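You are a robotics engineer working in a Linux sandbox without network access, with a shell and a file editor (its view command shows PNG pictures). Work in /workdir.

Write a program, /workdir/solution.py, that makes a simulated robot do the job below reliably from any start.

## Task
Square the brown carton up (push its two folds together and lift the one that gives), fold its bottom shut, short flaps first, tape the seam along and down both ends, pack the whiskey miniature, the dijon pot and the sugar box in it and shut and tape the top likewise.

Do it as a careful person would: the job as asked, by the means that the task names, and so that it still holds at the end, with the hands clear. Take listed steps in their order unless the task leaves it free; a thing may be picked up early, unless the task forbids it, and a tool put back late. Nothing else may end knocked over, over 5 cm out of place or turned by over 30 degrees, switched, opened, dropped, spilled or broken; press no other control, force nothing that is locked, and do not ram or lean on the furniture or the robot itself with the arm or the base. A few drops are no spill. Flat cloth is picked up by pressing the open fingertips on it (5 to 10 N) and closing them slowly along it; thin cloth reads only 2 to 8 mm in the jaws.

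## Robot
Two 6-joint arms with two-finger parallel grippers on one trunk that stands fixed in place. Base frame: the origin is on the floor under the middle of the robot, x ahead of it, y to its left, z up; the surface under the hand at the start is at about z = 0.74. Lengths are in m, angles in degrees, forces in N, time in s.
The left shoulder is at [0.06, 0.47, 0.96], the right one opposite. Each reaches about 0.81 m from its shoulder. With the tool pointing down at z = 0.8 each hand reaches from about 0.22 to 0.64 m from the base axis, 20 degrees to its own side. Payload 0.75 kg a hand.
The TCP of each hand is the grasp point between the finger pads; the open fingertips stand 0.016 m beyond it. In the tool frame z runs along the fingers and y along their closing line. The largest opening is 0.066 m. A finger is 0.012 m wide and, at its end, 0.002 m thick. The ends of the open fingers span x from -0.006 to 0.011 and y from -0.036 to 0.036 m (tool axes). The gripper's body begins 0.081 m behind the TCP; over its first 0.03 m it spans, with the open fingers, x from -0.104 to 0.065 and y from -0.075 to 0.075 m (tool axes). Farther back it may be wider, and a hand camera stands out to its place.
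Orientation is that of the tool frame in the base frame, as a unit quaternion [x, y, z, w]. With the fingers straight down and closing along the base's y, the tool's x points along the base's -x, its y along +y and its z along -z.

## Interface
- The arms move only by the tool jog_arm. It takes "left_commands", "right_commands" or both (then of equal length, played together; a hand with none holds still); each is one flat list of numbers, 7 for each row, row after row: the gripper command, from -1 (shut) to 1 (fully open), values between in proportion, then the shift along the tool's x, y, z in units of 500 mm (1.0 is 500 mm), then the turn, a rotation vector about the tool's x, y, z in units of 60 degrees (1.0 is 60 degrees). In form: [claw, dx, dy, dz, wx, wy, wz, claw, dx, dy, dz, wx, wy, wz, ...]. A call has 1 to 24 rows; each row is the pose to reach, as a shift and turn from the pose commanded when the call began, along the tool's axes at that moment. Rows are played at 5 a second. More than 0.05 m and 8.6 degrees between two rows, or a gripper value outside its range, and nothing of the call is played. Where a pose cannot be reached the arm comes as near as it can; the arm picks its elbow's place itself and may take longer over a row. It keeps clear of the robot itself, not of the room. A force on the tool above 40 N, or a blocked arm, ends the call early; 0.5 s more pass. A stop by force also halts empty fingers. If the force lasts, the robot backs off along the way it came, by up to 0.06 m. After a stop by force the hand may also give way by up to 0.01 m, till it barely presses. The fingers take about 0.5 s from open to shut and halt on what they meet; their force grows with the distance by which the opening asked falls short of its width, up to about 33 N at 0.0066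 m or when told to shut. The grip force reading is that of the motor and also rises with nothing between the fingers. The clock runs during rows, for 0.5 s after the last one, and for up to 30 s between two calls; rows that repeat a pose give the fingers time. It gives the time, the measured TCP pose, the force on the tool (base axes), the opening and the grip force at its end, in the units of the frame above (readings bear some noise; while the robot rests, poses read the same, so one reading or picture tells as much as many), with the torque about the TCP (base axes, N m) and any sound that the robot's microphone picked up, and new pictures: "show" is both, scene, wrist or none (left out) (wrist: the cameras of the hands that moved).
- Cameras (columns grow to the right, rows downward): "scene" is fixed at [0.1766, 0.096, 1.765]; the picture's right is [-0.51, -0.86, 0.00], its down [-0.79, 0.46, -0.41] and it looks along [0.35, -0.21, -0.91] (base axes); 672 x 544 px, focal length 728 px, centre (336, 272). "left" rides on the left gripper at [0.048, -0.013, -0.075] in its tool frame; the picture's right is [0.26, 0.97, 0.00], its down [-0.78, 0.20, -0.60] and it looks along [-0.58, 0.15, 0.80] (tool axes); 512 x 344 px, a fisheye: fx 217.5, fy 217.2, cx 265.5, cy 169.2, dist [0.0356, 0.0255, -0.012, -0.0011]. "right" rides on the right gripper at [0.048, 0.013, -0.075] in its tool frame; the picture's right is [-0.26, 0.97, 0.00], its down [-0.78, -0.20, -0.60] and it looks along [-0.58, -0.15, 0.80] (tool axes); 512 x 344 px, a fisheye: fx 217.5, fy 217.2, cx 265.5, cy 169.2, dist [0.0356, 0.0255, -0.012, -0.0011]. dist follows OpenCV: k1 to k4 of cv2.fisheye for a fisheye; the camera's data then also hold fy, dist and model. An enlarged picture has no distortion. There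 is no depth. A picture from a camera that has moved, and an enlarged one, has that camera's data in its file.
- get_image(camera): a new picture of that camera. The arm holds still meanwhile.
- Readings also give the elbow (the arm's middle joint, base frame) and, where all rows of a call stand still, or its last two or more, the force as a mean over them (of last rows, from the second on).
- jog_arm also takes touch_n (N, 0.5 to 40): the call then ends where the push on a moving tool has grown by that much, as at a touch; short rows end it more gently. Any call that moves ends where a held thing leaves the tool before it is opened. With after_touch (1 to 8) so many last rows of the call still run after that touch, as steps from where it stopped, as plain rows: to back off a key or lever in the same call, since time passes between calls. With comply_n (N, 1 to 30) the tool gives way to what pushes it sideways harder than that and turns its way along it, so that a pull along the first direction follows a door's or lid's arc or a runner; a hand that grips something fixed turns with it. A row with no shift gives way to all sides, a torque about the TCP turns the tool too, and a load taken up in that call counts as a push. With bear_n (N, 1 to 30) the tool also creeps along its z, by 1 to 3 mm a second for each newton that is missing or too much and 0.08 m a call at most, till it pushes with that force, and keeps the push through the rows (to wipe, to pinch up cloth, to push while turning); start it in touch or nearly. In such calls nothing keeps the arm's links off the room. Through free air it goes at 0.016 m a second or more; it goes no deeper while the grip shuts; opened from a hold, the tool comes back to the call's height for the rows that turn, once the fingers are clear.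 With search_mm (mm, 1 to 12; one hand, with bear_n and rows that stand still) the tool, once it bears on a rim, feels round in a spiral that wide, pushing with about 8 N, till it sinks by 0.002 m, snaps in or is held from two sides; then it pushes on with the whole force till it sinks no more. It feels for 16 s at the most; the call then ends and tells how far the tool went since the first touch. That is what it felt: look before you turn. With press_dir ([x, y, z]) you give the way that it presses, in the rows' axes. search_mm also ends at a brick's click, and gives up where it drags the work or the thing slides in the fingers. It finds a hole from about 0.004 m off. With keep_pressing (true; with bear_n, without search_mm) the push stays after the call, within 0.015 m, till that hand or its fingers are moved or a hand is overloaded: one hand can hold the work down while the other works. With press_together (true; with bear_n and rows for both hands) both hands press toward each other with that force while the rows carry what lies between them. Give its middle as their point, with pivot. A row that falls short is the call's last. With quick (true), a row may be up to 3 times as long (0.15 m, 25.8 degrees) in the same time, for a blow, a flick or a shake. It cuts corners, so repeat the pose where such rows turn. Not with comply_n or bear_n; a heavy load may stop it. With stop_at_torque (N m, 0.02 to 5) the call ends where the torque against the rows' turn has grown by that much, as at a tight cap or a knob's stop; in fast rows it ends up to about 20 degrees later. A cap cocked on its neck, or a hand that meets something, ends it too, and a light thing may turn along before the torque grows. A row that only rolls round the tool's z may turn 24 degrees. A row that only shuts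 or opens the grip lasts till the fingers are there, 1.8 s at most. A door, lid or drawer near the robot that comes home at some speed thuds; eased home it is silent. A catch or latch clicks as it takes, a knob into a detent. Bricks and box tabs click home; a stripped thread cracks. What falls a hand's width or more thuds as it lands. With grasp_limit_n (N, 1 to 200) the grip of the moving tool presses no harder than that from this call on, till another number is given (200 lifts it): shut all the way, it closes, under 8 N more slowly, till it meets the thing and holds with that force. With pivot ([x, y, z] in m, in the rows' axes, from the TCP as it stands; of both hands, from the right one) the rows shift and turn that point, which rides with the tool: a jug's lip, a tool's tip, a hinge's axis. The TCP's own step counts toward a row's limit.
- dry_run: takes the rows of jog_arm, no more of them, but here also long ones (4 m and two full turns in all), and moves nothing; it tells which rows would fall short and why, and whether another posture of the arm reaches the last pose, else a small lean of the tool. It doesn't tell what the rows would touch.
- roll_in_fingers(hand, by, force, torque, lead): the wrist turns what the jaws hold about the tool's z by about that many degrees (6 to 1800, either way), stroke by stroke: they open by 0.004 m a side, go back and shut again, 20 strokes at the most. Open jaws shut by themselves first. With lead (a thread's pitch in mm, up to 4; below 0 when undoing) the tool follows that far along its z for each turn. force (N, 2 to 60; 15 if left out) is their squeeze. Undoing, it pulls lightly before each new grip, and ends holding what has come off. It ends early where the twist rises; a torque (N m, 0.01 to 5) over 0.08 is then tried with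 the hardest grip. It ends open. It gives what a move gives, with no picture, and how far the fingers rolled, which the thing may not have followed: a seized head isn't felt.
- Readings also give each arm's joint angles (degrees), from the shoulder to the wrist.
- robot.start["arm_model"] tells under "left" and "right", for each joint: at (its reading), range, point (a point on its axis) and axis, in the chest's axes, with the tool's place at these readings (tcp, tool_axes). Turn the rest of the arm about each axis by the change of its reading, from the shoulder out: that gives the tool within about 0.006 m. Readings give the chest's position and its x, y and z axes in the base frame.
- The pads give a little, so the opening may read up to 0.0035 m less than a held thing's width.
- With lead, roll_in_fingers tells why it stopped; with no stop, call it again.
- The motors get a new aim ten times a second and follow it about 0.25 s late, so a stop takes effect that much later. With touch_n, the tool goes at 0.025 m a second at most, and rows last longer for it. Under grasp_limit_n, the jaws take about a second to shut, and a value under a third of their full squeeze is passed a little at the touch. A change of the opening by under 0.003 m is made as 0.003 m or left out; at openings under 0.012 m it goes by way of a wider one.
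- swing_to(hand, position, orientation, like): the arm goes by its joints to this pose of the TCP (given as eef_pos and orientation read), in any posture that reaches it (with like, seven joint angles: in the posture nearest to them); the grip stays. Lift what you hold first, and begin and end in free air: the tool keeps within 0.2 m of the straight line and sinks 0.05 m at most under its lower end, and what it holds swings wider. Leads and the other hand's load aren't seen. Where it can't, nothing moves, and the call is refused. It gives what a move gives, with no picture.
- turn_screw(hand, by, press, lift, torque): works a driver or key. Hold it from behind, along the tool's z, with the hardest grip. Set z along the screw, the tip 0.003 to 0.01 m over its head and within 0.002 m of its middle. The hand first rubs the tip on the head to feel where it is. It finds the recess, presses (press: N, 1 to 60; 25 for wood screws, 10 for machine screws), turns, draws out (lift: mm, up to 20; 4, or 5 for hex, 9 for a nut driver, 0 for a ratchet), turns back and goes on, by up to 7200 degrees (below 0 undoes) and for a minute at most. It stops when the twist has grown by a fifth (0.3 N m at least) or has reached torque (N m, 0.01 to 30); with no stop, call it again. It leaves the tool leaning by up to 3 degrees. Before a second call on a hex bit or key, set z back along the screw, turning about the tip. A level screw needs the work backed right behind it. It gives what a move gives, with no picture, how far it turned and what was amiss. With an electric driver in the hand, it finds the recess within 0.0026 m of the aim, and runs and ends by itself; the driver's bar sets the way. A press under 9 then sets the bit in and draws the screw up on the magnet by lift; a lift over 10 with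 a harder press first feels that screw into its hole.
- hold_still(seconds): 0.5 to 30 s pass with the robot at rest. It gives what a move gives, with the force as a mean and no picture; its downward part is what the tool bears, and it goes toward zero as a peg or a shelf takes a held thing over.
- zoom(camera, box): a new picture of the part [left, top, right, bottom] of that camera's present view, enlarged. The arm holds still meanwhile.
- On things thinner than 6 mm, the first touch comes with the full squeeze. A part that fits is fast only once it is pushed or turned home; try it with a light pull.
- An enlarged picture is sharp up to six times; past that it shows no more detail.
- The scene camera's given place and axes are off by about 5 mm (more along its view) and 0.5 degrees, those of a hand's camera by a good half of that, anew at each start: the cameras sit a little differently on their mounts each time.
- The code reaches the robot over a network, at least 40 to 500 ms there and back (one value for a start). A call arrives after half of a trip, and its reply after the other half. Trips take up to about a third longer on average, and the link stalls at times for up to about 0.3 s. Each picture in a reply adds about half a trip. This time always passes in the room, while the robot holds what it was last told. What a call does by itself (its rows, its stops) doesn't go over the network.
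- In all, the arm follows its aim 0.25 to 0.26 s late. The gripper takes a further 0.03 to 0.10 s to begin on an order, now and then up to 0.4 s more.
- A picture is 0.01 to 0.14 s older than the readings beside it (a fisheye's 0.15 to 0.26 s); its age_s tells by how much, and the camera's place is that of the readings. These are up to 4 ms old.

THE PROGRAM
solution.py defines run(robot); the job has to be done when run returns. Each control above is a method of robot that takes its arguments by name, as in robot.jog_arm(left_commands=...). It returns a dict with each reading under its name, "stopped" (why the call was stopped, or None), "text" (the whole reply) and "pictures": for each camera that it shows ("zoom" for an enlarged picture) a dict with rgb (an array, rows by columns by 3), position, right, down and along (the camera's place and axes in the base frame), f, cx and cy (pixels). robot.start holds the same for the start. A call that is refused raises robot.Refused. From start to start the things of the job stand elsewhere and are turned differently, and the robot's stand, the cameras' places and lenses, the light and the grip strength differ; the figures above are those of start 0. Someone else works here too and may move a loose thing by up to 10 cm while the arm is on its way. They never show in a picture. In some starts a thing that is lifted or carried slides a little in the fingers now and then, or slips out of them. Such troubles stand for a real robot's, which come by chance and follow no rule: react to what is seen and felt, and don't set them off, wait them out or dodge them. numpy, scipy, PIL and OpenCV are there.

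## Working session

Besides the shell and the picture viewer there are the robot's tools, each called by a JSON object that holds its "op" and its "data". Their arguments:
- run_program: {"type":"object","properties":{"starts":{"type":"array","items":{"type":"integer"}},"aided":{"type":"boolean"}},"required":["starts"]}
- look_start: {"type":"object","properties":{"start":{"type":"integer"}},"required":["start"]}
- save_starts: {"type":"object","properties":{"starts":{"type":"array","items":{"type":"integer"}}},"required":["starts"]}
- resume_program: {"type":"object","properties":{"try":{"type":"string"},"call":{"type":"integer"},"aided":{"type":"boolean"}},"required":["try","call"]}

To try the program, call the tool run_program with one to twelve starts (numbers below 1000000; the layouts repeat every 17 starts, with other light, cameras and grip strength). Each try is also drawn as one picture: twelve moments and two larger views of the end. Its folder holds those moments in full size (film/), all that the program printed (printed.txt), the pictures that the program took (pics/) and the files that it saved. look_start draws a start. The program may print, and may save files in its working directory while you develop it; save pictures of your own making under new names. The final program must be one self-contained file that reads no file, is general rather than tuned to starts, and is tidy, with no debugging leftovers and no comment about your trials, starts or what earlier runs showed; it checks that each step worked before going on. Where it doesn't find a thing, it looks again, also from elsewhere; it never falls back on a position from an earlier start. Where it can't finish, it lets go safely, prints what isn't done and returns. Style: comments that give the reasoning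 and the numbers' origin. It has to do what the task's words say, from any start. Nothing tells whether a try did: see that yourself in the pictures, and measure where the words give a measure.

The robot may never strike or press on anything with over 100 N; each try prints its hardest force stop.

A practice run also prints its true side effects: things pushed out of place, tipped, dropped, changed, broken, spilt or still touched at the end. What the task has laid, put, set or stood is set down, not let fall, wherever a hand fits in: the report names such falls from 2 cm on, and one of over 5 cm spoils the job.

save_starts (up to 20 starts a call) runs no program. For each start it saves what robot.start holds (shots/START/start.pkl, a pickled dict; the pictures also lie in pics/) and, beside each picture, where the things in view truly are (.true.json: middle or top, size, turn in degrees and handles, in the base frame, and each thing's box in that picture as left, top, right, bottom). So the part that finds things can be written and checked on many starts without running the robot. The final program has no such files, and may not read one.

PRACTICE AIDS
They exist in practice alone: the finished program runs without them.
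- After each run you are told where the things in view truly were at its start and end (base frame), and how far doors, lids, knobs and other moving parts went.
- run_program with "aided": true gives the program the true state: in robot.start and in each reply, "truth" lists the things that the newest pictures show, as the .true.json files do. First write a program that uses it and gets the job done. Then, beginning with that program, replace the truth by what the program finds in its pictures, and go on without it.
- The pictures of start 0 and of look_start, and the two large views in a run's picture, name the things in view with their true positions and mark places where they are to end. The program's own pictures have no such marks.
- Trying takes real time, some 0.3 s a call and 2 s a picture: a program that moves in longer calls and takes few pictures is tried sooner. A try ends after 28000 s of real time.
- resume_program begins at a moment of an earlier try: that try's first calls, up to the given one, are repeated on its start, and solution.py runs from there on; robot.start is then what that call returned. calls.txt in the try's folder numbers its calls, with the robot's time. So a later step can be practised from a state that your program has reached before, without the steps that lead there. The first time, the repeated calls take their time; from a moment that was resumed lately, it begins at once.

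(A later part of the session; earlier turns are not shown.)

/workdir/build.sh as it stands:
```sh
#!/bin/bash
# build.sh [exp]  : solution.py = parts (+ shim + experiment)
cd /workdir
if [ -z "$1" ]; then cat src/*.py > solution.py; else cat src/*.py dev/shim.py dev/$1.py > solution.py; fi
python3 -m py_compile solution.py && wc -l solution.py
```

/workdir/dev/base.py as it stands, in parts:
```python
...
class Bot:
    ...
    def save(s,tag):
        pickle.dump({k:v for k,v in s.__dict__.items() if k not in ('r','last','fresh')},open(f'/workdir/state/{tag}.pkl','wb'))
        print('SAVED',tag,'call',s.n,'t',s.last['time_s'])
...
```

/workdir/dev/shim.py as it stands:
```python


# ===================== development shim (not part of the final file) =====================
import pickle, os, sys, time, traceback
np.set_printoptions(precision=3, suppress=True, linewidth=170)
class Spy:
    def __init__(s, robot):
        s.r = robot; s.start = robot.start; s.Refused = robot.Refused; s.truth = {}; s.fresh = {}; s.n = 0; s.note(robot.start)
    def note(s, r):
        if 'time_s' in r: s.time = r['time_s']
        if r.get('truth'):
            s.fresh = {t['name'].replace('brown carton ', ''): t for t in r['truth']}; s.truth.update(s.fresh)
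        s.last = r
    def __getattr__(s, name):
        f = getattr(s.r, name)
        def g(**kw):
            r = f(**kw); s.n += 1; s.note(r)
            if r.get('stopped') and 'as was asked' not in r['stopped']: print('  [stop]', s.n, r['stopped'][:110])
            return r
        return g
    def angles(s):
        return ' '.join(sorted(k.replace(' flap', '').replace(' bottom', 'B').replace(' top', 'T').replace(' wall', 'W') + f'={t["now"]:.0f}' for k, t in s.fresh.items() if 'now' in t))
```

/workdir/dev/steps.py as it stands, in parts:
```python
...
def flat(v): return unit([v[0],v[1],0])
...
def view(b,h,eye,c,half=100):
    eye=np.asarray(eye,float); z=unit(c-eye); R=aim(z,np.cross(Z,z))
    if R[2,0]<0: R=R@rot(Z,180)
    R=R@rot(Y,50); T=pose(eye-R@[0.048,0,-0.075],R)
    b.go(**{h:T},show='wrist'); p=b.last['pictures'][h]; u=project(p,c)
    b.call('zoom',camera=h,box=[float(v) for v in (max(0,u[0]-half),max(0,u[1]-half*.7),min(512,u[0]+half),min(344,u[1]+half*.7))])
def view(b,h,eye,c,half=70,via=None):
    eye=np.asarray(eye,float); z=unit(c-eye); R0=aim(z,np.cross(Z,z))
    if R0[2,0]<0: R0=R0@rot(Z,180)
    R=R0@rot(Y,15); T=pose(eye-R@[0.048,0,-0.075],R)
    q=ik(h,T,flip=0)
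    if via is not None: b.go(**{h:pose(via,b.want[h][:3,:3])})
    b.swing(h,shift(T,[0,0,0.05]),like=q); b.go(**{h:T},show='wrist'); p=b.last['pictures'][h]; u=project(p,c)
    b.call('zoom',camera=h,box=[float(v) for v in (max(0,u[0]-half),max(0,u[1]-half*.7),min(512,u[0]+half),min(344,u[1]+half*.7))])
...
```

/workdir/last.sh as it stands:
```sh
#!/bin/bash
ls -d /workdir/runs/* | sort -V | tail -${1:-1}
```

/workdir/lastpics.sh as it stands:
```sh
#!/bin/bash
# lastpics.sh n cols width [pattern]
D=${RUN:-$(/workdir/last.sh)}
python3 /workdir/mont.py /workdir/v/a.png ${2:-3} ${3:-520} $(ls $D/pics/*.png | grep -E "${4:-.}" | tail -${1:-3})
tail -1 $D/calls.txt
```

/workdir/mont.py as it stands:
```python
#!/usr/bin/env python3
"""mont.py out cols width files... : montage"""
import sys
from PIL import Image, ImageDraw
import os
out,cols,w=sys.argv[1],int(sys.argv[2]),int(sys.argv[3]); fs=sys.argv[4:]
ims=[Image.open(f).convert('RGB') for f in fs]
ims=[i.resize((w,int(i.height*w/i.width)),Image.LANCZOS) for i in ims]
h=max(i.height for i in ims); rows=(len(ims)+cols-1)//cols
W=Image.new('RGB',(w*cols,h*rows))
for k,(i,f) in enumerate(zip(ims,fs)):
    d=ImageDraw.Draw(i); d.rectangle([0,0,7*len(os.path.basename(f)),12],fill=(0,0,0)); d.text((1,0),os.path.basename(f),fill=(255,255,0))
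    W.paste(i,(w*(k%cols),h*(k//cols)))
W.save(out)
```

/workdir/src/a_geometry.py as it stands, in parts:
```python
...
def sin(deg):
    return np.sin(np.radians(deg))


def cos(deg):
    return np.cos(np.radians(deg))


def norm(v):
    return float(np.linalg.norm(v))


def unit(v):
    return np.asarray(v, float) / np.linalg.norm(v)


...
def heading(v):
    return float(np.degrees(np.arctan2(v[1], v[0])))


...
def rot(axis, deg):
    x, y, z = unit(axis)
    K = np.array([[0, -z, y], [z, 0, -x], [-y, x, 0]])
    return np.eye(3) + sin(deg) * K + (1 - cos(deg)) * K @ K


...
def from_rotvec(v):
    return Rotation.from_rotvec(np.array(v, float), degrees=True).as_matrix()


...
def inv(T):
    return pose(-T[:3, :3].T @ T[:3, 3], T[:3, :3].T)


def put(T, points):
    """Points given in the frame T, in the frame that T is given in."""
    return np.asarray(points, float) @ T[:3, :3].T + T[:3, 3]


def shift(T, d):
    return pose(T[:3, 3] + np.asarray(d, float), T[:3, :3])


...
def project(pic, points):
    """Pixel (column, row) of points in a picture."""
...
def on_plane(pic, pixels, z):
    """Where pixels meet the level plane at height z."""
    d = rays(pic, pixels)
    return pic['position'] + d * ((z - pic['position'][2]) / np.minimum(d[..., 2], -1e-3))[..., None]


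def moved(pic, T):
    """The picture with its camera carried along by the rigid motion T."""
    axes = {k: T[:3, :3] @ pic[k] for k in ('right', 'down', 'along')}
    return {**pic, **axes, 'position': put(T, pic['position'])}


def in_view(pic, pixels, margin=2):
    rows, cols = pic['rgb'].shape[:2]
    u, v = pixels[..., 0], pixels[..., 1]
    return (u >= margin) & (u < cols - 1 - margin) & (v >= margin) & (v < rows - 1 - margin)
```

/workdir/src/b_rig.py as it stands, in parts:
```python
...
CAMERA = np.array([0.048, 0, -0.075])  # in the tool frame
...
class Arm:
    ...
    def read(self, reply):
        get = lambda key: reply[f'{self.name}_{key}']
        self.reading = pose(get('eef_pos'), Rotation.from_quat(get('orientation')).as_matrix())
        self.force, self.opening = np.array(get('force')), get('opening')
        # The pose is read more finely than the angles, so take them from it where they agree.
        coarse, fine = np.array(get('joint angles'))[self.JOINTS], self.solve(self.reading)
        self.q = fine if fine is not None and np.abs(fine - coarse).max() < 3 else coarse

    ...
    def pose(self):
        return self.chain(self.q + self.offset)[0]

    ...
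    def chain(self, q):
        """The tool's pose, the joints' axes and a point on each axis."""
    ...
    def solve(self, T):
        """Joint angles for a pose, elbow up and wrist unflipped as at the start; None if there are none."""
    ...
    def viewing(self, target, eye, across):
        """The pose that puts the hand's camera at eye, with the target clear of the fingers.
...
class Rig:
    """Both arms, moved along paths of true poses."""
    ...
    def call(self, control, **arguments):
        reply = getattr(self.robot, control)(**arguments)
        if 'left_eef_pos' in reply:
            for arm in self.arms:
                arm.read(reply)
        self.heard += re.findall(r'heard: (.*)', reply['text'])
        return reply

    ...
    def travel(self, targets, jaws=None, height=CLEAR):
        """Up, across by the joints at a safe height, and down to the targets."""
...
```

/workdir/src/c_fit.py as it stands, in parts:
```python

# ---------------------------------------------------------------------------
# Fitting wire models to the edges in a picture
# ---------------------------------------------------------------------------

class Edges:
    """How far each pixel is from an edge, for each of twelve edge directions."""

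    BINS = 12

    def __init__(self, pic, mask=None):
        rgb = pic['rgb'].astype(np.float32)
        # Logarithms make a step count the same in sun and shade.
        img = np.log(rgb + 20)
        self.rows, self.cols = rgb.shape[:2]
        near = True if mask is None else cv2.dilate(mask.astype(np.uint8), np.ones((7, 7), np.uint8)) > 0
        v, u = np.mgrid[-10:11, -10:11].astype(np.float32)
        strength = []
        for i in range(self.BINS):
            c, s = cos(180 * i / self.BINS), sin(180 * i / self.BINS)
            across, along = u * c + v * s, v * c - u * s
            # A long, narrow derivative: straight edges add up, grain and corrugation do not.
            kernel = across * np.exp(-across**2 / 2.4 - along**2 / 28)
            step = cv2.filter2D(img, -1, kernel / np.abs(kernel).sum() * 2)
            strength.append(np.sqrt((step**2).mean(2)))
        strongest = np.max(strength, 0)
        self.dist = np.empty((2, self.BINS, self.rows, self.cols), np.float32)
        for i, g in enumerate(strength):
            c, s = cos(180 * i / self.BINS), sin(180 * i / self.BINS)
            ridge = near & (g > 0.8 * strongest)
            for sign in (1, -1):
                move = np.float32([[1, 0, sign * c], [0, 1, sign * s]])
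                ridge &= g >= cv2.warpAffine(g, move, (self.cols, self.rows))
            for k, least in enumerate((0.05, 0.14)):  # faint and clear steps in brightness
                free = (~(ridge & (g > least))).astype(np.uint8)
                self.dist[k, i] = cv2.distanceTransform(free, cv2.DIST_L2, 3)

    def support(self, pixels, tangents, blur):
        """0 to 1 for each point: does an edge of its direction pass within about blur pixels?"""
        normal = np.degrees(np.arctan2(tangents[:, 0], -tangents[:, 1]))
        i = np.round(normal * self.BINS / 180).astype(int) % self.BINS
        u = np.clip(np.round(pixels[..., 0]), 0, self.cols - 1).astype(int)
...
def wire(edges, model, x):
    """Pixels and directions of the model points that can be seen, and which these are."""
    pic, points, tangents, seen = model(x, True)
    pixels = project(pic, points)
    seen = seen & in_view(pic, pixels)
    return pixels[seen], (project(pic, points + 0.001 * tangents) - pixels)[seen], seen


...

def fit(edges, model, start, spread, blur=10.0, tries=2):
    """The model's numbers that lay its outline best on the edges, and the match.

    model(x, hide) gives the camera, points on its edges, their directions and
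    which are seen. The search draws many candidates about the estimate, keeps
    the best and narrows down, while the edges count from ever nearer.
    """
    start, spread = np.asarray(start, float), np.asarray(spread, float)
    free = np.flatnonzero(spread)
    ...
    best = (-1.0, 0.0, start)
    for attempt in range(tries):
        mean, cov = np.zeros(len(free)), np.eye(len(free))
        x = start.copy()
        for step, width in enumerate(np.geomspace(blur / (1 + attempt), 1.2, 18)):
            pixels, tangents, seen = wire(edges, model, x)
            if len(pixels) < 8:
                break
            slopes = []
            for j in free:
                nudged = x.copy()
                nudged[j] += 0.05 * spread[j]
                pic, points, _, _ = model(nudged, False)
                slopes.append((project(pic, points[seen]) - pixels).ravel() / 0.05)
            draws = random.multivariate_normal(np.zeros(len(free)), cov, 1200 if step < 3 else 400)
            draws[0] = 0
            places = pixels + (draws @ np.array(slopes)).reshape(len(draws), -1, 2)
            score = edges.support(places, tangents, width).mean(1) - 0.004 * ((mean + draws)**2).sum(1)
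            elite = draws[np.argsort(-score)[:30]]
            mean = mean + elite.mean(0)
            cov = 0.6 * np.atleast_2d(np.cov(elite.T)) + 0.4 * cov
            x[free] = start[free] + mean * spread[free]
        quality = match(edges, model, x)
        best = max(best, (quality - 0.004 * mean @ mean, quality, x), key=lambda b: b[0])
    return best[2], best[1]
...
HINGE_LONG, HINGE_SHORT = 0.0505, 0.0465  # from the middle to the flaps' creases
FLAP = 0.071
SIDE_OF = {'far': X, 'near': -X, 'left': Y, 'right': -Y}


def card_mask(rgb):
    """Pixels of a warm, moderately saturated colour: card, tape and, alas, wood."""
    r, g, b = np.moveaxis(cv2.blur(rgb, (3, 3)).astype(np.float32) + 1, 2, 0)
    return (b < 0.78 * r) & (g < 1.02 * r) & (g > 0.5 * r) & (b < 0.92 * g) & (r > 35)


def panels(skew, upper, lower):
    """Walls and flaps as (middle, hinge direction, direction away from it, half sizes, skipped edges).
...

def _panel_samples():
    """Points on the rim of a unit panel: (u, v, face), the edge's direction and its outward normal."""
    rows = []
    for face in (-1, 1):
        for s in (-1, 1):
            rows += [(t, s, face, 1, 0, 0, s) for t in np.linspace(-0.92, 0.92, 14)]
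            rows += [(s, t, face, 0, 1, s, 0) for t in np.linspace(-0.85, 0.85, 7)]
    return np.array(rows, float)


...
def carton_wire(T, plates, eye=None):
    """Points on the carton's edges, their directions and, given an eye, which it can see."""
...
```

View /workdir/v/a.png

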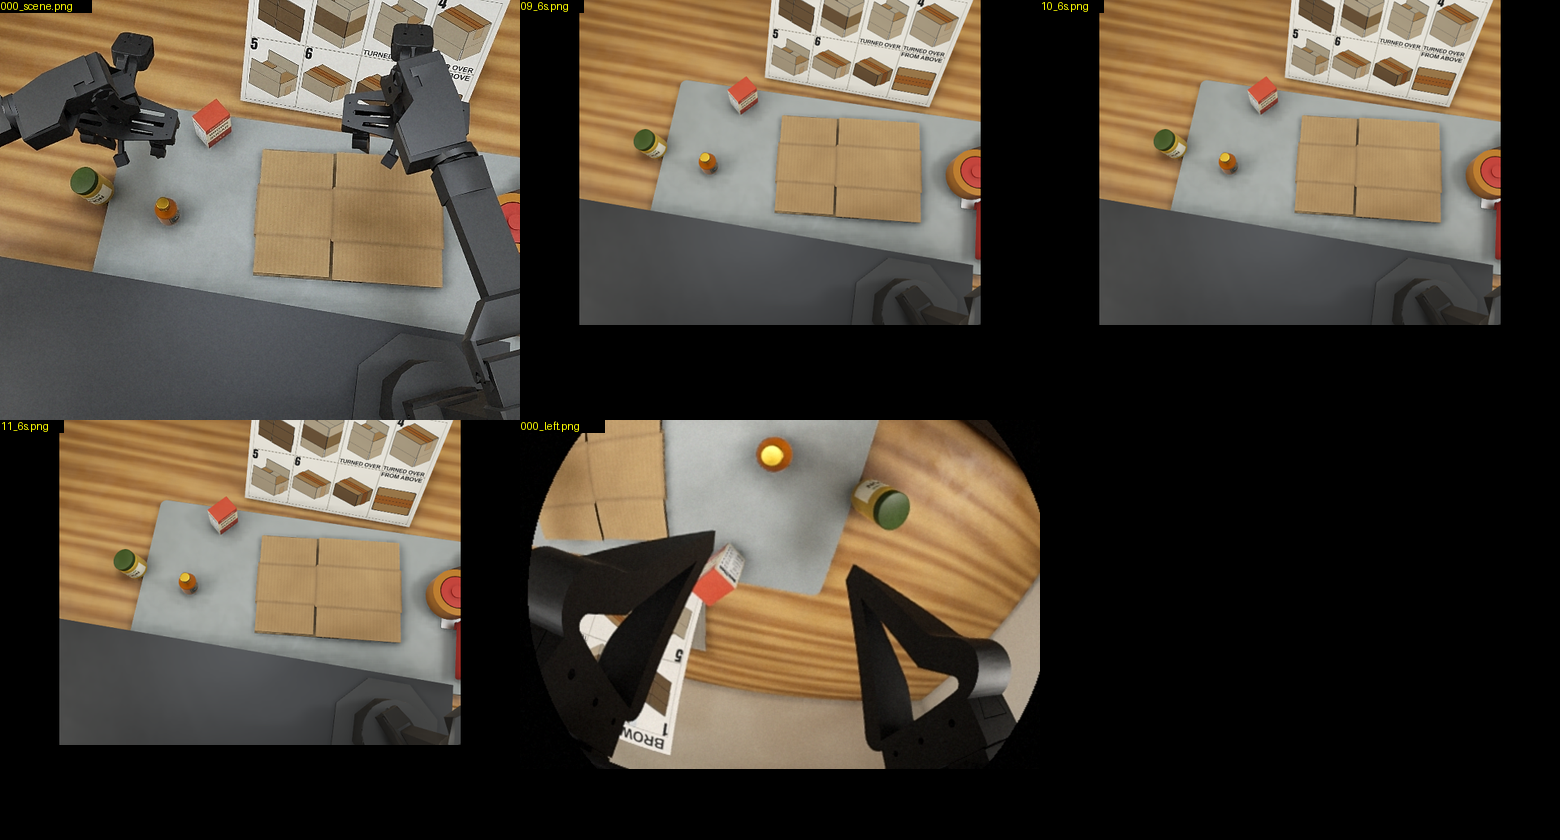

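```bash
cd /workdir; cat > dev/exp.py <<'E'
def run(robot):
    spy=Spy(robot); rig=Rig(spy); L,R=rig.arms
    print(L.pose[:3,3],L.force)
    rig.call('get_image',camera='left')
    P=L.viewing([0.35,0.75,0.8],np.array([0.3,0.35,1.1]),X); print(L.solve(P))
    rig.travel({L:P}); rig.call('get_image',camera='left')
    P=R.viewing([0.35,-1.0,0.74],np.array([0.3,-0.55,1.1]),-X); print(R.solve(P))
    rig.travel({R:P}); rig.call('get_image',camera='right')
E
./build.sh exp
```

```text
642 solution.py
```

{"op": "resume_program", "data": {"try": "055_start31", "call": 1, "aided": true}}

```text
start 31: the program ran to its end; ended at 27 s after 13 calls; force stops 1, the hardest at 47 N; side effects: none; picture: runs/056_start31/film.png
truly, at the start (base frame, m): brown carton middle [0.36, -0.263, 0.754], turned -85.0 degrees; whiskey miniature middle [0.314, -0.007, 0.792], turned 22.0 degrees; brown carton inside top [0.316, -0.267, 0.825], turned -85.0 degrees; dijon pot middle [0.338, 0.137, 0.778], turned -74.0 degrees; sugar box middle [0.49, -0.057, 0.791], turned -41.0 degrees; brown carton back wall middle [0.373, -0.402, 0.763], turned to 178.0 degrees (shut 90.0, open 0.0); brown carton back top flap middle [0.459, -0.394, 0.763], turned to 0.0 degrees (shut 90.0, open 0.0); grey packing board middle [0.349, -0.31, 0.746], turned -89.0 degrees; brown carton back bottom flap middle [0.287, -0.41, 0.763], turned to 0.0 degrees (shut 90.0, open 0.0); brown carton left wall middle [0.357, -0.233, 0.76], turned to 2.0 degrees (shut 90.0, open 0.0); brown carton front top flap middle [0.446, -0.255, 0.754], turned to 0.0 degrees (shut 90.0, open 0.0); brown carton left top flap middle [0.439, -0.225, 0.76], turned to 0.0 degrees (shut 90.0, open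 0.0); brown carton front bottom flap middle [0.274, -0.271, 0.754], turned to 0.0 degrees (shut 90.0, open 0.0); brown carton left bottom flap middle [0.275, -0.241, 0.76], turned to 0.0 degrees (shut 90.0, open 0.0); carton leaflet middle [0.661, -0.306, 0.873], turned -92.0 degrees; red tape gun middle [0.352, -0.625, 0.781], turned 1.0 degrees
truly, at the end (base frame, m): whiskey miniature middle [0.314, -0.007, 0.792], turned 22.0 degrees; brown carton inside top [0.316, -0.267, 0.825], turned -85.0 degrees; dijon pot middle [0.338, 0.137, 0.778], turned -74.0 degrees; sugar box middle [0.49, -0.057, 0.791], turned -41.0 degrees; red tape gun middle [0.352, -0.625, 0.781], turned 1.0 degrees; brown carton back bottom flap middle [0.287, -0.41, 0.763], turned to 0.0 degrees (shut 90.0, open 0.0); brown carton back wall middle [0.373, -0.402, 0.763], turned to 178.0 degrees (shut 90.0, open 0.0); brown carton back top flap middle [0.459, -0.394, 0.763], turned to 0.0 degrees (shut 90.0, open 0.0); grey packing board middle [0.349, -0.31, 0.746], turned -89.0 degrees; brown carton front bottom flap middle [0.274, -0.271, 0.754], turned to 0.0 degrees (shut 90.0, open 0.0)
truly, parts that move: brown carton back wall turns from 90 (shut) to 0 (open) degrees: 178 at the start, 178 to 178 on the way, 178 at the end; brown carton back top flap turns from 90 (shut) to 0 (open) degrees: 0 at the start, 0 to 0 on the way, 0 at the end; brown carton back bottom flap turns from 90 (shut) to 0 (open) degrees: 0 at the start, 0 to 0 on the way, 0 at the end; brown carton left wall turns from 90 (shut) to 0 (open) degrees: 2 at the start, 2 to 2 on the way, 2 at the end; brown carton front top flap turns from 90 (shut) to 0 (open) degrees: 0 at the start, 0 to 0 on the way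, 0 at the end; brown carton left top flap turns from 90 (shut) to 0 (open) degrees: 0 at the start, 0 to 0 on the way, 0 at the end; brown carton front bottom flap turns from 90 (shut) to 0 (open) degrees: 0 at the start, 0 to 0 on the way, 0 at the end; brown carton left bottom flap turns from 90 (shut) to 0 (open) degrees: 0 at the start, 0 to 0 on the way, 0 at the end
[0.26  0.605 1.095] [ 2.8 -3.2 10.8]
[ 47.828   4.57  115.995 -47.503 110.259 -39.415]
[ 13.111 -14.465 136.553 -65.972  83.95  -54.18 ]
```

```bash
cd /workdir; ./lastpics.sh 3 3 520
```

```text
14 26.8 s get_image
```

View /workdir/v/a.png

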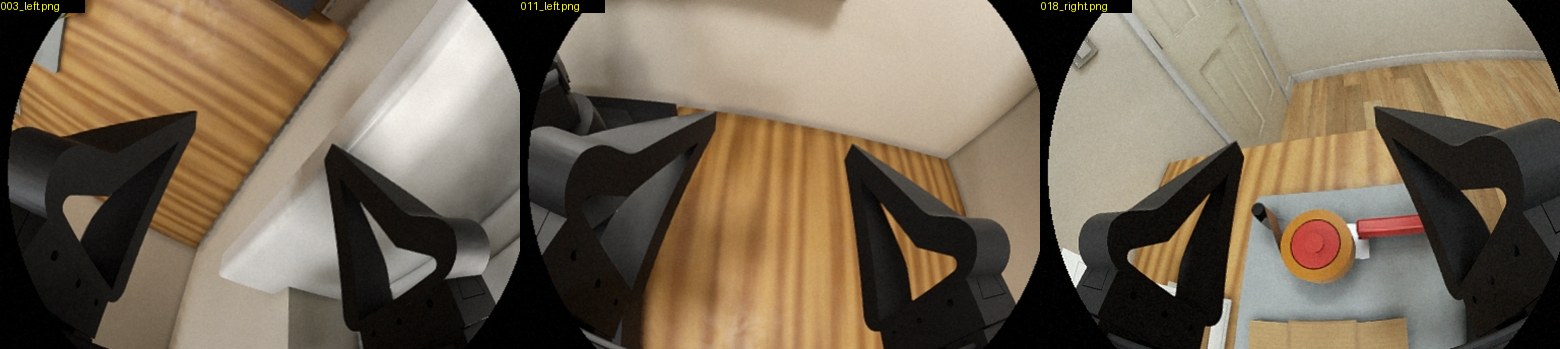

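```bash
cd /workdir
cat > dev/vt.py <<'E'
import json,time,sys,glob,pickle
from PIL import Image
for f in sorted(glob.glob('/workdir/src/[a-h]_*.py')): exec(compile(open(f).read(),f,'exec'))
np.set_printoptions(precision=4,suppress=True,linewidth=170)
def loadpic(f):
    p={k:(np.array(v) if isinstance(v,list) else v) for k,v in json.load(open(f.replace('.png','.json'))).items()}
    p['rgb']=np.array(Image.open(f).convert('RGB')); return p
def loadtrue(f):
    return {t['name'].replace('brown carton ',''):t for t in json.load(open(f.replace('.png','.true.json')))['things']}
def dots(im,px,col=(0,255,0),r=1):
    for u in px: cv2.circle(im,(int(round(u[0])),int(round(u[1]))),r,col,-1)
def sheet(ims,cols,w,out='/workdir/v/a.png'):
    ims=[cv2.resize(i,(w,int(i.shape[0]*w/i.shape[1])),interpolation=cv2.INTER_AREA) for i in ims]
    h=max(i.shape[0] for i in ims); W=np.zeros((h*((len(ims)+cols-1)//cols),w*cols,3),np.uint8)
    for k,i in enumerate(ims): W[h*(k//cols):h*(k//cols)+i.shape[0],w*(k%cols):w*(k%cols+1)]=i
    Image.fromarray(W).save(out)
def surveys(): return [pickle.load(open(f,'rb')) for f in sorted(glob.glob('/workdir/state/survey/*.pkl'))]
E
cat > dev/t1.py <<'E'
exec(open('/workdir/dev/vt.py').read())
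def uv(rgb):
    l=np.log(cv2.blur(rgb,(3,3)).astype(np.float32)+8); return np.dstack([l[...,0]-l[...,1],l[...,1]-l[...,2],l[...,1]])
S={}
def samp(tag,pic,C,P):
    px=project(pic,P); ok=in_view(pic,px); px=px[ok].round().astype(int)
    if len(px): 
        v=C[px[:,1],px[:,0]]; v=v[v[:,2]>4.0]
        if len(v): return np.median(v,0)
g=np.random.default_rng(0)
for n in list(range(35))+[43,50]:
    f=f'/workdir/shots/{n}/pics/000_scene.png'; pic=loadpic(f); T=loadtrue(f); C=uv(pic['rgb']); b=np.array(T['grey packing board']['centre'])
    box=lambda c,sx,sy: np.array(c)+g.uniform(-1,1,(300,3))*[sx,sy,0]
    r=dict(wood=samp(0,pic,C,box(b+[0.1,0.6,0],0.2,0.15)),board=samp(0,pic,C,box(b+[0,0.3,0],0.17,0.11)),card=samp(0,pic,C,box(T['back wall']['centre'],0.1,0.08)))
    for k,h in (('sugar box',.039),('dijon pot',.033),('whiskey miniature',0)):
        if k in T and T[k]['tilt']<5: r[k[:5]]=samp(0,pic,C,box(np.array(T[k]['centre'])+[0,0,h],0.01,0.01))
    if r['board'] is None: continue
    for k,v in r.items():
        if v is not None: S.setdefault(k,[]).append(np.r_[v,v[:2]-r['board'][:2]])
for k,v in S.items():
    v=np.array(v); print(k,len(v),'min',v.min(0).round(2),'med',np.median(v,0).round(2),'max',v.max(0).round(2))
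ims=[]
for s in surveys():
    for sh in s['shots']:
        if sh['tag'] in ('whiskey miniature','dijon pot','sugar box'):
            u=project(sh['pic'],s['truth'][sh['tag']]['centre']).astype(int); im=np.pad(sh['pic']['rgb'],((70,70),(70,70),(0,0)))
            ims.append(im[u[1]+10:u[1]+130,u[0]+10:u[0]+130].copy())
sheet([ims[i] for k in range(3) for i in range(k,len(ims),3)],len(ims)//3,160)
E
python3 dev/t1.py
```

```text
wood 37 min [0.06 0.09 4.43 0.05 0.02] med [0.31 0.54 4.81 0.28 0.46] max [0.45 0.63 5.42 0.35 0.55]
board 37 min [-0.06  0.    4.65  0.    0.  ] med [0.02 0.07 5.   0.   0.  ] max [0.16 0.14 5.36 0.   0.  ]
card 37 min [0.15 0.23 4.47 0.14 0.15] med [0.24 0.42 4.9  0.21 0.34] max [0.36 0.49 5.23 0.24 0.4 ]
sugar 37 min [0.57 0.17 4.09 0.56 0.11] med [0.89 0.37 4.5  0.86 0.3 ] max [1.06 0.47 4.84 1.02 0.4 ]
dijon 32 min [-0.21  0.    4.13 -0.22 -0.05] med [-0.11  0.57  4.65 -0.13  0.47] max [0.16 0.87 5.48 0.02 0.79]
whisk 31 min [-0.02  0.06  4.13 -0.   -0.02] med [0.52 1.16 4.5  0.5  1.07] max [0.68 1.71 5.56 0.66 1.62]
```

View /workdir/v/a.png

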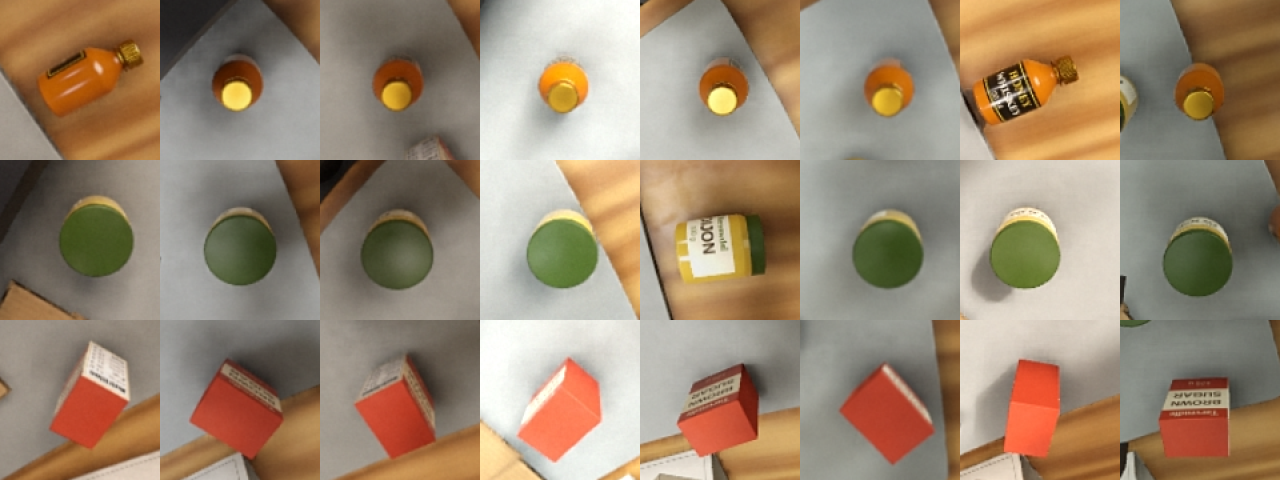

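```bash
cd /workdir; python3 - <<'E'
p='/workdir/src/c_fit.py'; s=open(p).read()
i=s.index('''# ---------------------------------------------------------------------------
# The carton. Its frame''')
head,tail=s[:i],s[i:]
head=head.replace('''def fit(edges, model, start''','''def slopes(model, x, spread, seen):
    """How the seen points' pixels move as each free number grows by its spread."""
    def pixels(y):
        pic, points, _, _ = model(y, False)
        return project(pic, points[seen])

    here = pixels(x)
    return np.array([(pixels(x + 0.05 * spread * (np.arange(len(x)) == j)) - here) / 0.05
                     for j in np.flatnonzero(spread)])


def doubt(edges, model, x, spread):
    """Covariance of a fit, from the points that lie on edges.

    Neighbours on an edge err together, so each counts as good to 2.5 pixels only.
    """
    pixels, tangents, seen = wire(edges, model, x)
    across = tangents[:, ::-1] * [1, -1] / np.maximum(np.linalg.norm(tangents, axis=1), 1e-9)[:, None]
    J = (slopes(model, x, spread, seen) * across).sum(2) * edges.support(pixels, tangents, 1.6) / 2.5
    free = np.flatnonzero(spread)
    cov = np.zeros((len(x), len(x)))
    cov[np.ix_(free, free)] = np.linalg.inv(J @ J.T + 0.04 * np.eye(len(J))) * np.outer(spread[free], spread[free])
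    return cov


def fit(edges, model, start''')
head=head.replace('''            slopes = []
            for j in free:
                nudged = x.copy()
                nudged[j] += 0.05 * spread[j]
                pic, points, _, _ = model(nudged, False)
                slopes.append((project(pic, points[seen]) - pixels).ravel() / 0.05)
''','')
head=head.replace("places = pixels + (draws @ np.array(slopes)).reshape(len(draws), -1, 2)","places = pixels + np.tensordot(draws, slopes(model, x, spread, seen), 1)")
open(p,'w').write(head.rstrip()+'\n')
tail=tail.replace('''def card_mask(rgb):
    """Pixels of a warm, moderately saturated colour: card, tape and, alas, wood."""
    r, g, b = np.moveaxis(cv2.blur(rgb, (3, 3)).astype(np.float32) + 1, 2, 0)
    return (b < 0.78 * r) & (g < 1.02 * r) & (g > 0.5 * r) & (b < 0.92 * g) & (r > 35)


''','')
tail=tail.replace('''def _panel_samples():''','''def flat_panels():
    """The same for the flat carton: x along its creases, y toward the left fold, z up from the board."""
    out = []
    for y, z, half, hinge in ((0.10, 0.008, 0.07, HINGE_SHORT), (-0.07, 0.011, 0.1, HINGE_LONG),
                              (0.07, 0.002, 0.1, HINGE_LONG), (-0.10, 0.004, 0.07, HINGE_SHORT)):
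        middle = np.array([0, y, z])
        out.append((middle, Y, X, half, hinge, (True, True)))
        out += [(middle + end * (hinge + FLAP / 2), Y, end, half - 0.003, FLAP / 2, (True, False)) for end in (X, -X)]
    return out


def _panel_samples():''')
tail=tail.replace("FLAP = 0.071\n","FLAP = 0.071\nFOLD = 0.17                   # from the middle of the flat carton to either fold\n")
tail+='''

# ---------------------------------------------------------------------------
# The other things, as upright cylinders (middle, radius, half height) and
# blocks (middle, half sizes), with sizes taken from their pictures
# ---------------------------------------------------------------------------

TABLE, BOARD = 0.74, 0.752  # heights of their tops
BOARD_HALF = (0.185, 0.42)

Good = namedtuple('Good', 'colour mark size parts')  # mark: height of its coloured part over its middle
GOODS = {
    'whiskey miniature': Good('amber', 0.005, (0.04, 0.04, 0.08),
                              [((0, 0, -0.013), 0.0195, 0.026), ((0, 0, 0.034), 0.0095, 0.006)]),
    'dijon pot': Good('green', 0.028, (0.052, 0.052, 0.066),
                      [((0, 0, -0.006), 0.026, 0.026), ((0, 0, 0.027), 0.025, 0.006)]),
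    'sugar box': Good('red', 0.0, (0.056, 0.04, 0.078), [((0, 0, 0), (0.028, 0.02, 0.039))]),
}

# The tape gun as it lies: origin in the roller's middle, x from the handle toward it, z up.
HUB = np.array([-0.1045, 0.06, 0.0])
HANDLE = np.array([-0.2365, 0.0345, 0.0])
GUN = [(HUB, 0.054, 0.024), (HUB, 0.0375, 0.025), ((0, 0, 0), 0.011, 0.026), (HANDLE, (0.059, 0.013, 0.015))]
GUN_HALF_WIDTH = 0.029


def solid_wire(T, parts, eye, hide):
    """Like carton_wire, for a thing made of cylinders and blocks."""
    eye = put(inv(T), eye)
    points, tangents = [], []
    for middle, *size in parts:
        if len(size) == 2:
            radius, half = size
            a = np.arange(0, 360, 360 / int(12 + 900 * radius))
            ring = np.column_stack([cos(a), sin(a), 0 * a])
            for end in (-half, half):
                points.append(middle + radius * ring + end * Z)
                tangents.append(np.cross(Z, ring))
            # Its flanks are outlined where the line of sight grazes them.
            toward = (eye - middle) * [1, 1, 0]
            if norm(toward) > 0:
                graze = np.degrees(np.arccos(min(1.0, radius / norm(toward))))
                heights = np.outer(np.linspace(-0.9, 0.9, int(2 + 300 * half)) * half, Z)
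                for turn in (graze, -graze):
                    points.append(middle + rot(Z, turn) @ unit(toward) * radius + heights)
                    tangents.append(np.tile(Z, (len(heights), 1)))
        else:
            half = np.array(size[0])
            for k in range(3):
                run = np.outer(np.linspace(-0.9, 0.9, int(2 + 300 * half[k])), np.eye(3)[k])
                for corner in ((0, 1, 1), (0, 1, -1), (0, -1, 1), (0, -1, -1)):
                    points.append(middle + (run + np.roll(corner, k)) * half)
                    tangents.append(np.tile(np.eye(3)[k], (len(run), 1)))
    points, tangents, seen = np.vstack(points), np.vstack(tangents), None
    if hide:
        sight = (eye - points) / np.linalg.norm(eye - points, axis=1)[:, None]
        probes = points + np.geomspace(0.002, 0.09, 12)[:, None, None] * sight
        # Edges that point at the eye are too short in the picture to count.
        seen = np.abs((sight * tangents).sum(1)) < 0.93
        for middle, *size in parts:
            d = np.abs(probes - middle) + 0.0003
            if len(size) == 2:
                seen &= ~((np.hypot(d[..., 0], d[..., 1]) < size[0]) & (d[..., 2] < size[1])).any(0)
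            else:
                seen &= ~(d < size[0]).all(2).any(0)
    return put(T, points), tangents @ T[:3, :3].T, seen
'''
open('/workdir/src/d_things.py','w').write('\n\n'+tail)
E
cat > src/e_find.py <<'E'


# ---------------------------------------------------------------------------
# Finding things in a picture
# ---------------------------------------------------------------------------

def colours(pic):
    """Masks by colour. The measures are log(red/green) and log(green/blue), which shade leaves alone."""
    log = np.log(cv2.blur(pic['rgb'], (3, 3)).astype(np.float32) + 8)
    u, v, bright = log[..., 0] - log[..., 1], log[..., 1] - log[..., 2], log[..., 1]
    grey = (np.abs(u) < 0.22) & (np.abs(v) < 0.22) & (bright > 4.3)
    # Each camera has its own cast; what is nearly grey shows it.
    if grey.mean() > 0.02:
        u, v = u - np.median(u[grey]), v - np.median(v[grey])
    lit = log.max(2) > 3.7
    return {'grey': (np.abs(u) < 0.09) & (np.abs(v) < 0.12) & (bright > 4.3),
            'brown': (u > 0.03) & (u < 0.6) & (v > 0.12) & lit,  # card, tape and, alas, wood
            'red': (u > 0.5) & (u - v > 0.25) & lit,
            'green': (u < -0.04) & (v > 0.17) & lit,
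            'amber': (v > 0.85) & (u > 0.25) & lit}


def find_rectangle(pic, height, half, inside, outside, turns):
    """The level rectangle whose rim best parts two colours, and the share of the rim that does."""
    cell, band = 0.005, 0.025
    x, y = np.mgrid[0:1:cell, -1:0.8:cell]
    pixels = project(pic, np.dstack([x, y, np.full_like(x, height)])).astype(np.float32)
    masks = colours(pic)
    top_view = cv2.remap(masks[inside].astype(np.float32) - masks[outside], pixels, None, cv2.INTER_LINEAR)
    n = int((np.hypot(*half) + band) / cell) + 1
    dx, dy = np.mgrid[-n:n + 1, -n:n + 1] * cell
    best = (-1.0, None)
    for turn in turns:
        beyond = np.maximum(np.abs(dx * cos(turn) + dy * sin(turn)) - half[0],
                            np.abs(dy * cos(turn) - dx * sin(turn)) - half[1])
        rim = (-np.sign(beyond) * (np.abs(beyond) < band)).astype(np.float32)
        score = cv2.filter2D(top_view, -1, rim / np.abs(rim).sum(), borderType=cv2.BORDER_CONSTANT)
        k = score.argmax()
        best = max(best, (score.flat[k], pose([x.flat[k], y.flat[k], height], rot(Z, turn))), key=lambda b: b[0])
    return best[1], best[0]


def blobs(pic, colour, height, least):
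    """Patches of a colour, largest first, as (pixel, area in m2 if it lay at that height)."""
    mask = cv2.morphologyEx(colours(pic)[colour].astype(np.uint8), cv2.MORPH_CLOSE, np.ones((5, 5), np.uint8))
    _, _, stats, middles = cv2.connectedComponentsWithStats(mask)
    found = []
    for pixel, count in zip(middles[1:], stats[1:, cv2.CC_STAT_AREA]):
        area = count * (norm(on_plane(pic, pixel, height) - pic['position']) / pic['f'])**2
        if count > 12 and area > least:
            found.append((pixel, area))
    return sorted(found, key=lambda f: -f[1])


def fit_solid(pic, edges, parts, T, spread, tries=1):
    """Refine a thing's pose; spread is for shifts along and turns about the base's axes."""
    def placed(x):
        return pose(T[:3, 3] + x[:3], from_rotvec(x[3:]) @ T[:3, :3])

    def model(x, hide):
        return (pic, *solid_wire(placed(x), parts, pic['position'], hide))

    blur = max(3.0, 0.7 * spread[0] * pic['f'] / norm(T[:3, 3] - pic['position']))
    x, quality = fit(edges, model, np.zeros(6), spread, blur, tries)
    return placed(x), quality


def fit_good(pic, edges, good, pixel, ground):
    """The pose that best explains a patch of a good's colour, and how well.

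    It may stand or lie; ground gives the height of the surface at a place.
    """
    sizes = np.array(good.size)
    square = sizes[0] != sizes[1]
    rests = [rot(Z, a) for a in (range(0, 180, 30) if square else [0])]
    rests += [rot(Z, a) @ rot(X, 90) for a in range(0, 180 if square else 360, 30)]
    rests += [rot(Z, a) @ rot(Y, 90) for a in (range(0, 180, 30) if square else [])]
    mask = colours(pic)[good.colour]
    best = (-1.0, None, 0.0)
    for R in rests:
        standing, half = R[2, 2] > 0.9, np.abs(R[2]) @ sizes / 2
        mark = good.mark * R[:, 2] + (0.6 * half * Z if square else 0)
        floor = ground(on_plane(pic, pixel, BOARD + half + mark[2]))
        start = pose(on_plane(pic, pixel, floor + half + mark[2]) - mark, R)
        lean = 6 if standing and not square else 1.5
        T, quality = fit_solid(pic, edges, good.parts, start,
                               [0.009, 0.009, 0.003, lean, lean, 0 if standing and not square else 15])
        # The outline has to enclose the colour; and things mostly stand.
        outline = project(pic, solid_wire(T, good.parts, pic['position'], False)[0])
        inner = cv2.fillConvexPoly(np.zeros(mask.shape, np.uint8), cv2.convexHull(outline.astype(np.int32)), 1)
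        around = cv2.dilate(inner, np.ones((21, 21), np.uint8))
        quality *= (mask & (inner > 0)).sum() / max(1, (mask & (around > 0)).sum())
        best = max(best, (quality + 0.05 * standing, T, quality), key=lambda b: b[0])
    return best[1], best[2]


def find_gun(pic):
    """The lying tape gun by its red hub and red handle: its pose and the match, or None."""
    height = BOARD + GUN_HALF_WIDTH
    reds = blobs(pic, 'red', height + 0.02, 0.0008)[:4]
    edges, best = Edges(pic), None
    for hub, area in reds:
        for handle, _ in reds:
            a, b = on_plane(pic, hub, height + 0.025), on_plane(pic, handle, height + 0.008)
            if 0.003 < area < 0.007 and 0.08 < norm(a - b) < 0.16:
                R = rot(Z, heading(a - b) - heading(HUB - HANDLE))
                start = pose([*(a - R @ HUB)[:2], height], R)
                found = fit_solid(pic, edges, GUN, start, [0.007, 0.007, 0.002, 0.5, 0.5, 4], tries=2)
                best = found if best is None or found[1] > best[1] else best
    return best
E
cat > src/f_sight.py <<'E'


class Sight:
    """Where the carton is, and how far off the cameras and the arms' readings are.

    The readings of the joints are off by constant angles and each camera sits a
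    little askew. Every picture of the carton tells something about all of
    these, so they are estimated together in one Kalman filter.
    """

    SLOTS = {'scene': 6, 'left': 12, 'right': 24}  # after the carton's six; a hand has mount, then joints

    def __init__(self, rig):
        self.rig = rig
        self.arms = {arm.name: arm for arm in rig.arms}
        self.mount = {camera: np.eye(4) for camera in self.SLOTS}
        self.carton = np.eye(4)
        # The spreads are those that the robot's description gives.
        hand = [0.003] * 3 + [0.35] * 3 + [0.5, 0.6, 0.7, 1.5, 1.5, 1.5]
        self.cov = np.diag(np.square([0] * 6 + [0.007] * 3 + [0.6] * 3 + hand + hand))

    def expect(self, T, shift_by, turn_by):
        """The carton has been moved to about T, give or take these along and about the base's axes."""
        self.carton = T
        self.cov[:6], self.cov[:, :6] = 0, 0
        self.cov[:6, :6] = np.diag(np.square([*shift_by, *turn_by]))

    def picture(self, camera, box=None):
        """A new picture, with the camera put where it truly is."""
        if box is None:
            pic = self.rig.call('get_image', camera=camera)['pictures'][camera]
        else:
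            pic = self.rig.call('zoom', camera=camera, box=[float(v) for v in box])['pictures']['zoom']
        pic = {**pic, **{key: np.array(pic[key]) for key in ('position', 'right', 'down', 'along')}}
        return self.corrected({'camera': camera, 'raw': pic})

    def corrected(self, pic):
        camera = pic['camera']
        T = self.mount[camera]
        if camera in self.arms:
            T = self.arms[camera].pose @ T @ inv(self.arms[camera].reading)
        return {**moved(pic['raw'], T), 'camera': camera, 'raw': pic['raw']}

    def effects(self, pic):
        """How each unknown shifts and turns the carton as this picture shows it."""
        arm = self.arms.get(pic['camera'])
        axes = np.eye(3) if arm is None else arm.pose[:3, :3].T
        hinges = [(axis, pic['position']) for axis in axes]
        if arm is not None:
            hinges += zip(*arm.chain(arm.q + arm.offset)[1:])
        columns = [[*axis, 0, 0, 0] for axis in axes]
        columns += [[*np.radians(np.cross(axis, self.carton[:3, 3] - point)), *axis] for axis, point in hinges]
        H = np.eye(6, len(self.cov))
        first = self.SLOTS[pic['camera']]
        H[:, first:first + len(columns)] = -np.transpose(columns)
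        return H

    def learn(self, pic, plates, shape=(), spread=(), least=0.45):
        """Fit the carton in a picture and take in the result.

        plates(shape) gives its panels. Returns the fitted shape and its
        spread, or None if the picture does not show the carton as expected.
        """
        H = self.effects(pic)
        floor = np.diag(np.square([0.001] * 3 + [0.3] * 3))  # what is left after a full calibration
        expected = H @ self.cov @ H.T + floor
        root = np.linalg.cholesky(expected)

        def model(x, hide):
            d = root @ x[:6]
            T = pose(self.carton[:3, 3] + d[:3], from_rotvec(d[3:]) @ self.carton[:3, :3])
            return (pic, *carton_wire(T, plates(x[6:]), pic['position'] if hide else None))

        edges = Edges(pic, colours(pic)['brown'])
        spread = np.array([1.2] * 6 + list(spread))
        scale = pic['f'] / norm(self.carton[:3, 3] - pic['position'])
        blur = np.clip(1.2 * scale * np.sqrt(np.trace(expected[:3, :3])), 6, 22)
        x, self.quality = fit(edges, model, [0] * 6 + list(shape), spread, blur)
        if self.quality < least:
            return None
        cov = doubt(edges, model, x, spread)
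        seen, noise = root @ x[:6], root @ cov[:6, :6] @ root.T
        if seen @ np.linalg.solve(expected + noise, seen) > 35:  # chi-square of six numbers, far out
            return None
        gain = self.cov @ H.T @ np.linalg.inv(expected + noise)
        self.cov -= gain @ H @ self.cov
        self.cov = (self.cov + self.cov.T) / 2
        self.amend(gain @ seen)
        return x[6:], np.sqrt(np.diag(cov)[6:])

    def amend(self, d):
        self.carton = pose(self.carton[:3, 3] + d[:3], from_rotvec(d[3:6]) @ self.carton[:3, :3])
        for camera, i in self.SLOTS.items():
            arm = self.arms.get(camera)
            middle = CAMERA if arm else np.array(self.rig.robot.start['pictures']['scene']['position'])
            R = from_rotvec(d[i + 3:i + 6])
            self.mount[camera] = pose(middle - R @ middle + d[i:i + 3], R) @ self.mount[camera]
            if arm:
                # The arm stays where it is; only its goal is now known better.
                arm.offset = arm.offset + d[i + 6:i + 12]
                arm.goal_q = arm.goal_q + d[i + 6:i + 12]
                arm.goal = arm.chain(arm.goal_q)[0]
E
cat > dev/t2.py <<'E'
exec(open('/workdir/dev/vt.py').read())
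class FakeRobot: pass
def replay(s):
    r=FakeRobot(); r.start={**s['start'],'pictures':{'scene':s['shots'][0]['pic']}}
    rig=Rig(r); S=Sight(rig)
    def pic(sh):
        if sh['cam']!='scene':
            a=S.arms[sh['cam']]; a.q=sh['q']; a.reading=sh['reading']
        return S.corrected({'camera':sh['cam'],'raw':sh['pic']})
    return S,pic
def flat_true(T):
    a,b=np.array(T['left wall']['centre']),np.array(T['back wall']['centre']); c=b+(a-b)*0.07/0.17
    return pose([*c[:2],BOARD],rot(Z,heading(a-b)-90))
if __name__=='__main__':
  out=[]
  for s in surveys():
    S,pic=replay(s); p=pic(s['shots'][0]); T=s['truth']; t0=time.time()
    B,sb=find_rectangle(p,BOARD,BOARD_HALF,'grey','brown',range(-6,7,2)); F,sf=find_rectangle(p,BOARD+0.008,(0.121,FOLD),'brown','grey',range(-45,46,3))
    Ft=flat_true(T); err=lambda F: f"{(1000*(F[:3,3]-Ft[:3,3])).round(1)} {heading(F[:3,0])-heading(Ft[:3,0]):.1f}"
    print('board',(B[:2,3]-T['grey packing board']['centre'][:2]).round(3),round(sb,2),'flat',err(F),round(sf,2),round(time.time()-t0,1))
    S.expect(shift(F,-0.008*Z),[0.015,0.015,0.0007],[0.2,0.2,2.5]); qs=[]
    for sh in s['shots']:
        if sh['tag'] in('scene','flat'):
            r=S.learn(pic(sh),lambda _:flat_panels()); qs.append(f"{S.quality:.2f}{'' if r else '!'}")
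    print('   ',' '.join(qs),err(S.carton),S.arms['left'].offset.round(1),S.arms['right'].offset.round(1),round(time.time()-t0,1))
    out.append((S.mount,{k:a.offset for k,a in S.arms.items()},B))
  pickle.dump(out,open('/workdir/state/cal.pkl','wb'))
E
python3 dev/t2.py
```

```text
board [-0.017  0.   ] 0.54 flat [-12.  -5.   8.] 0.0 0.77 0.2
    0.93 0.73 0.79 0.85 0.83 0.69 0.77 0.83 0.87 [ 6.8 -1.3  0.1] 0.8 [-0.3 -0.1 -0.   1.5 -2.1 -0.5] [-0.2  0.2 -0.  -0.2 -2.7  2.3] 6.1
board [-0.002  0.007] 0.52 flat [3.4 7.  8. ] -0.3 0.96 0.2
    0.90 0.79 0.78 0.81 0.86 0.74 0.81 0.85 0.88 [ 5.7  0.3 -0.1] 0.2 [-1.  -0.   0.2  0.6  0.9 -1.2] [ 0.4  0.2 -0.3 -1.1 -1.5 -0. ] 6.8
board [-0.007 -0.005] 0.73 flat [-7.  0.  8.] 0.0 0.96 0.3
    0.89 0.79 0.84 0.87 0.86 0.69 0.76 0.80 0.86 [ 3.2  0.  -0.1] 0.4 [-0.7 -0.1  0.2  0.9  0.1  0.6] [-0.2 -0.2 -0.2  0.4 -0.8 -1.4] 7.2
board [0.008 0.003] 0.4 flat [8.8 2.  8. ] 1.0 0.71 0.3
    0.84 0.74 0.73 0.80 0.77 0.62 0.68 0.72 0.58 [ 8.9  4.7 -0.1] 1.5 [-0.7 -0.1  0.1  0.7  0.4 -0.9] [-0.8 -0.  -0.3  7.7 -2.8 -0.9] 7.2
board [ 0.012 -0.023] 0.93 flat [ 12. -23.   8.] 0.0 0.96 0.2
    0.89 0.81 0.82 0.86 0.86 0.64 0.70 0.73 0.84 [ 6.8 -7.1  0.1] -0.5 [-0.5 -0.2 -0.2  1.3 -0.7  0.1] [-0.3  0.2  0.1 -2.1 -1.3 -2. ] 6.0
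board [ 0.008 -0.005] 0.95 flat [  7.5 -10.    8. ] 1.0 0.88 0.2
    0.91 0.65 0.71 0.72 0.78 0.73 0.79 0.84 0.90 [ 5.4 -2.8 -0. ] -0.3 [-0.7 -0.3  0.   2.  -0.5  0.7] [-0.3  0.  -0.2 -0.9 -0.8 -2.6] 6.3
board [0.003 0.002] 0.85 flat [3.6 2.  8. ] -1.3 0.94 0.2
    0.89 0.75 0.79 0.88 0.86 0.69 0.84 0.79 0.85 [-1.  -0.3  0. ] 0.0 [ 0.4  0.   0.1 -2.3  1.3 -3.7] [-0.5  0.3 -0.1  1.   1.2  1.8] 7.3
board [ 0.003 -0.001] 0.66 flat [ 3.5 -5.   8. ] -0.7 0.9 0.2
    0.94 0.79 0.77 0.85 0.85 0.63 0.66 0.65 0.79 [-0.4 -3.3  0.1] 0.1 [-0.2 -0.1 -0.   0.1  1.5 -2.7] [ 0.1  0.4  0.2 -1.5 -0.8 -0.8] 7.3
```

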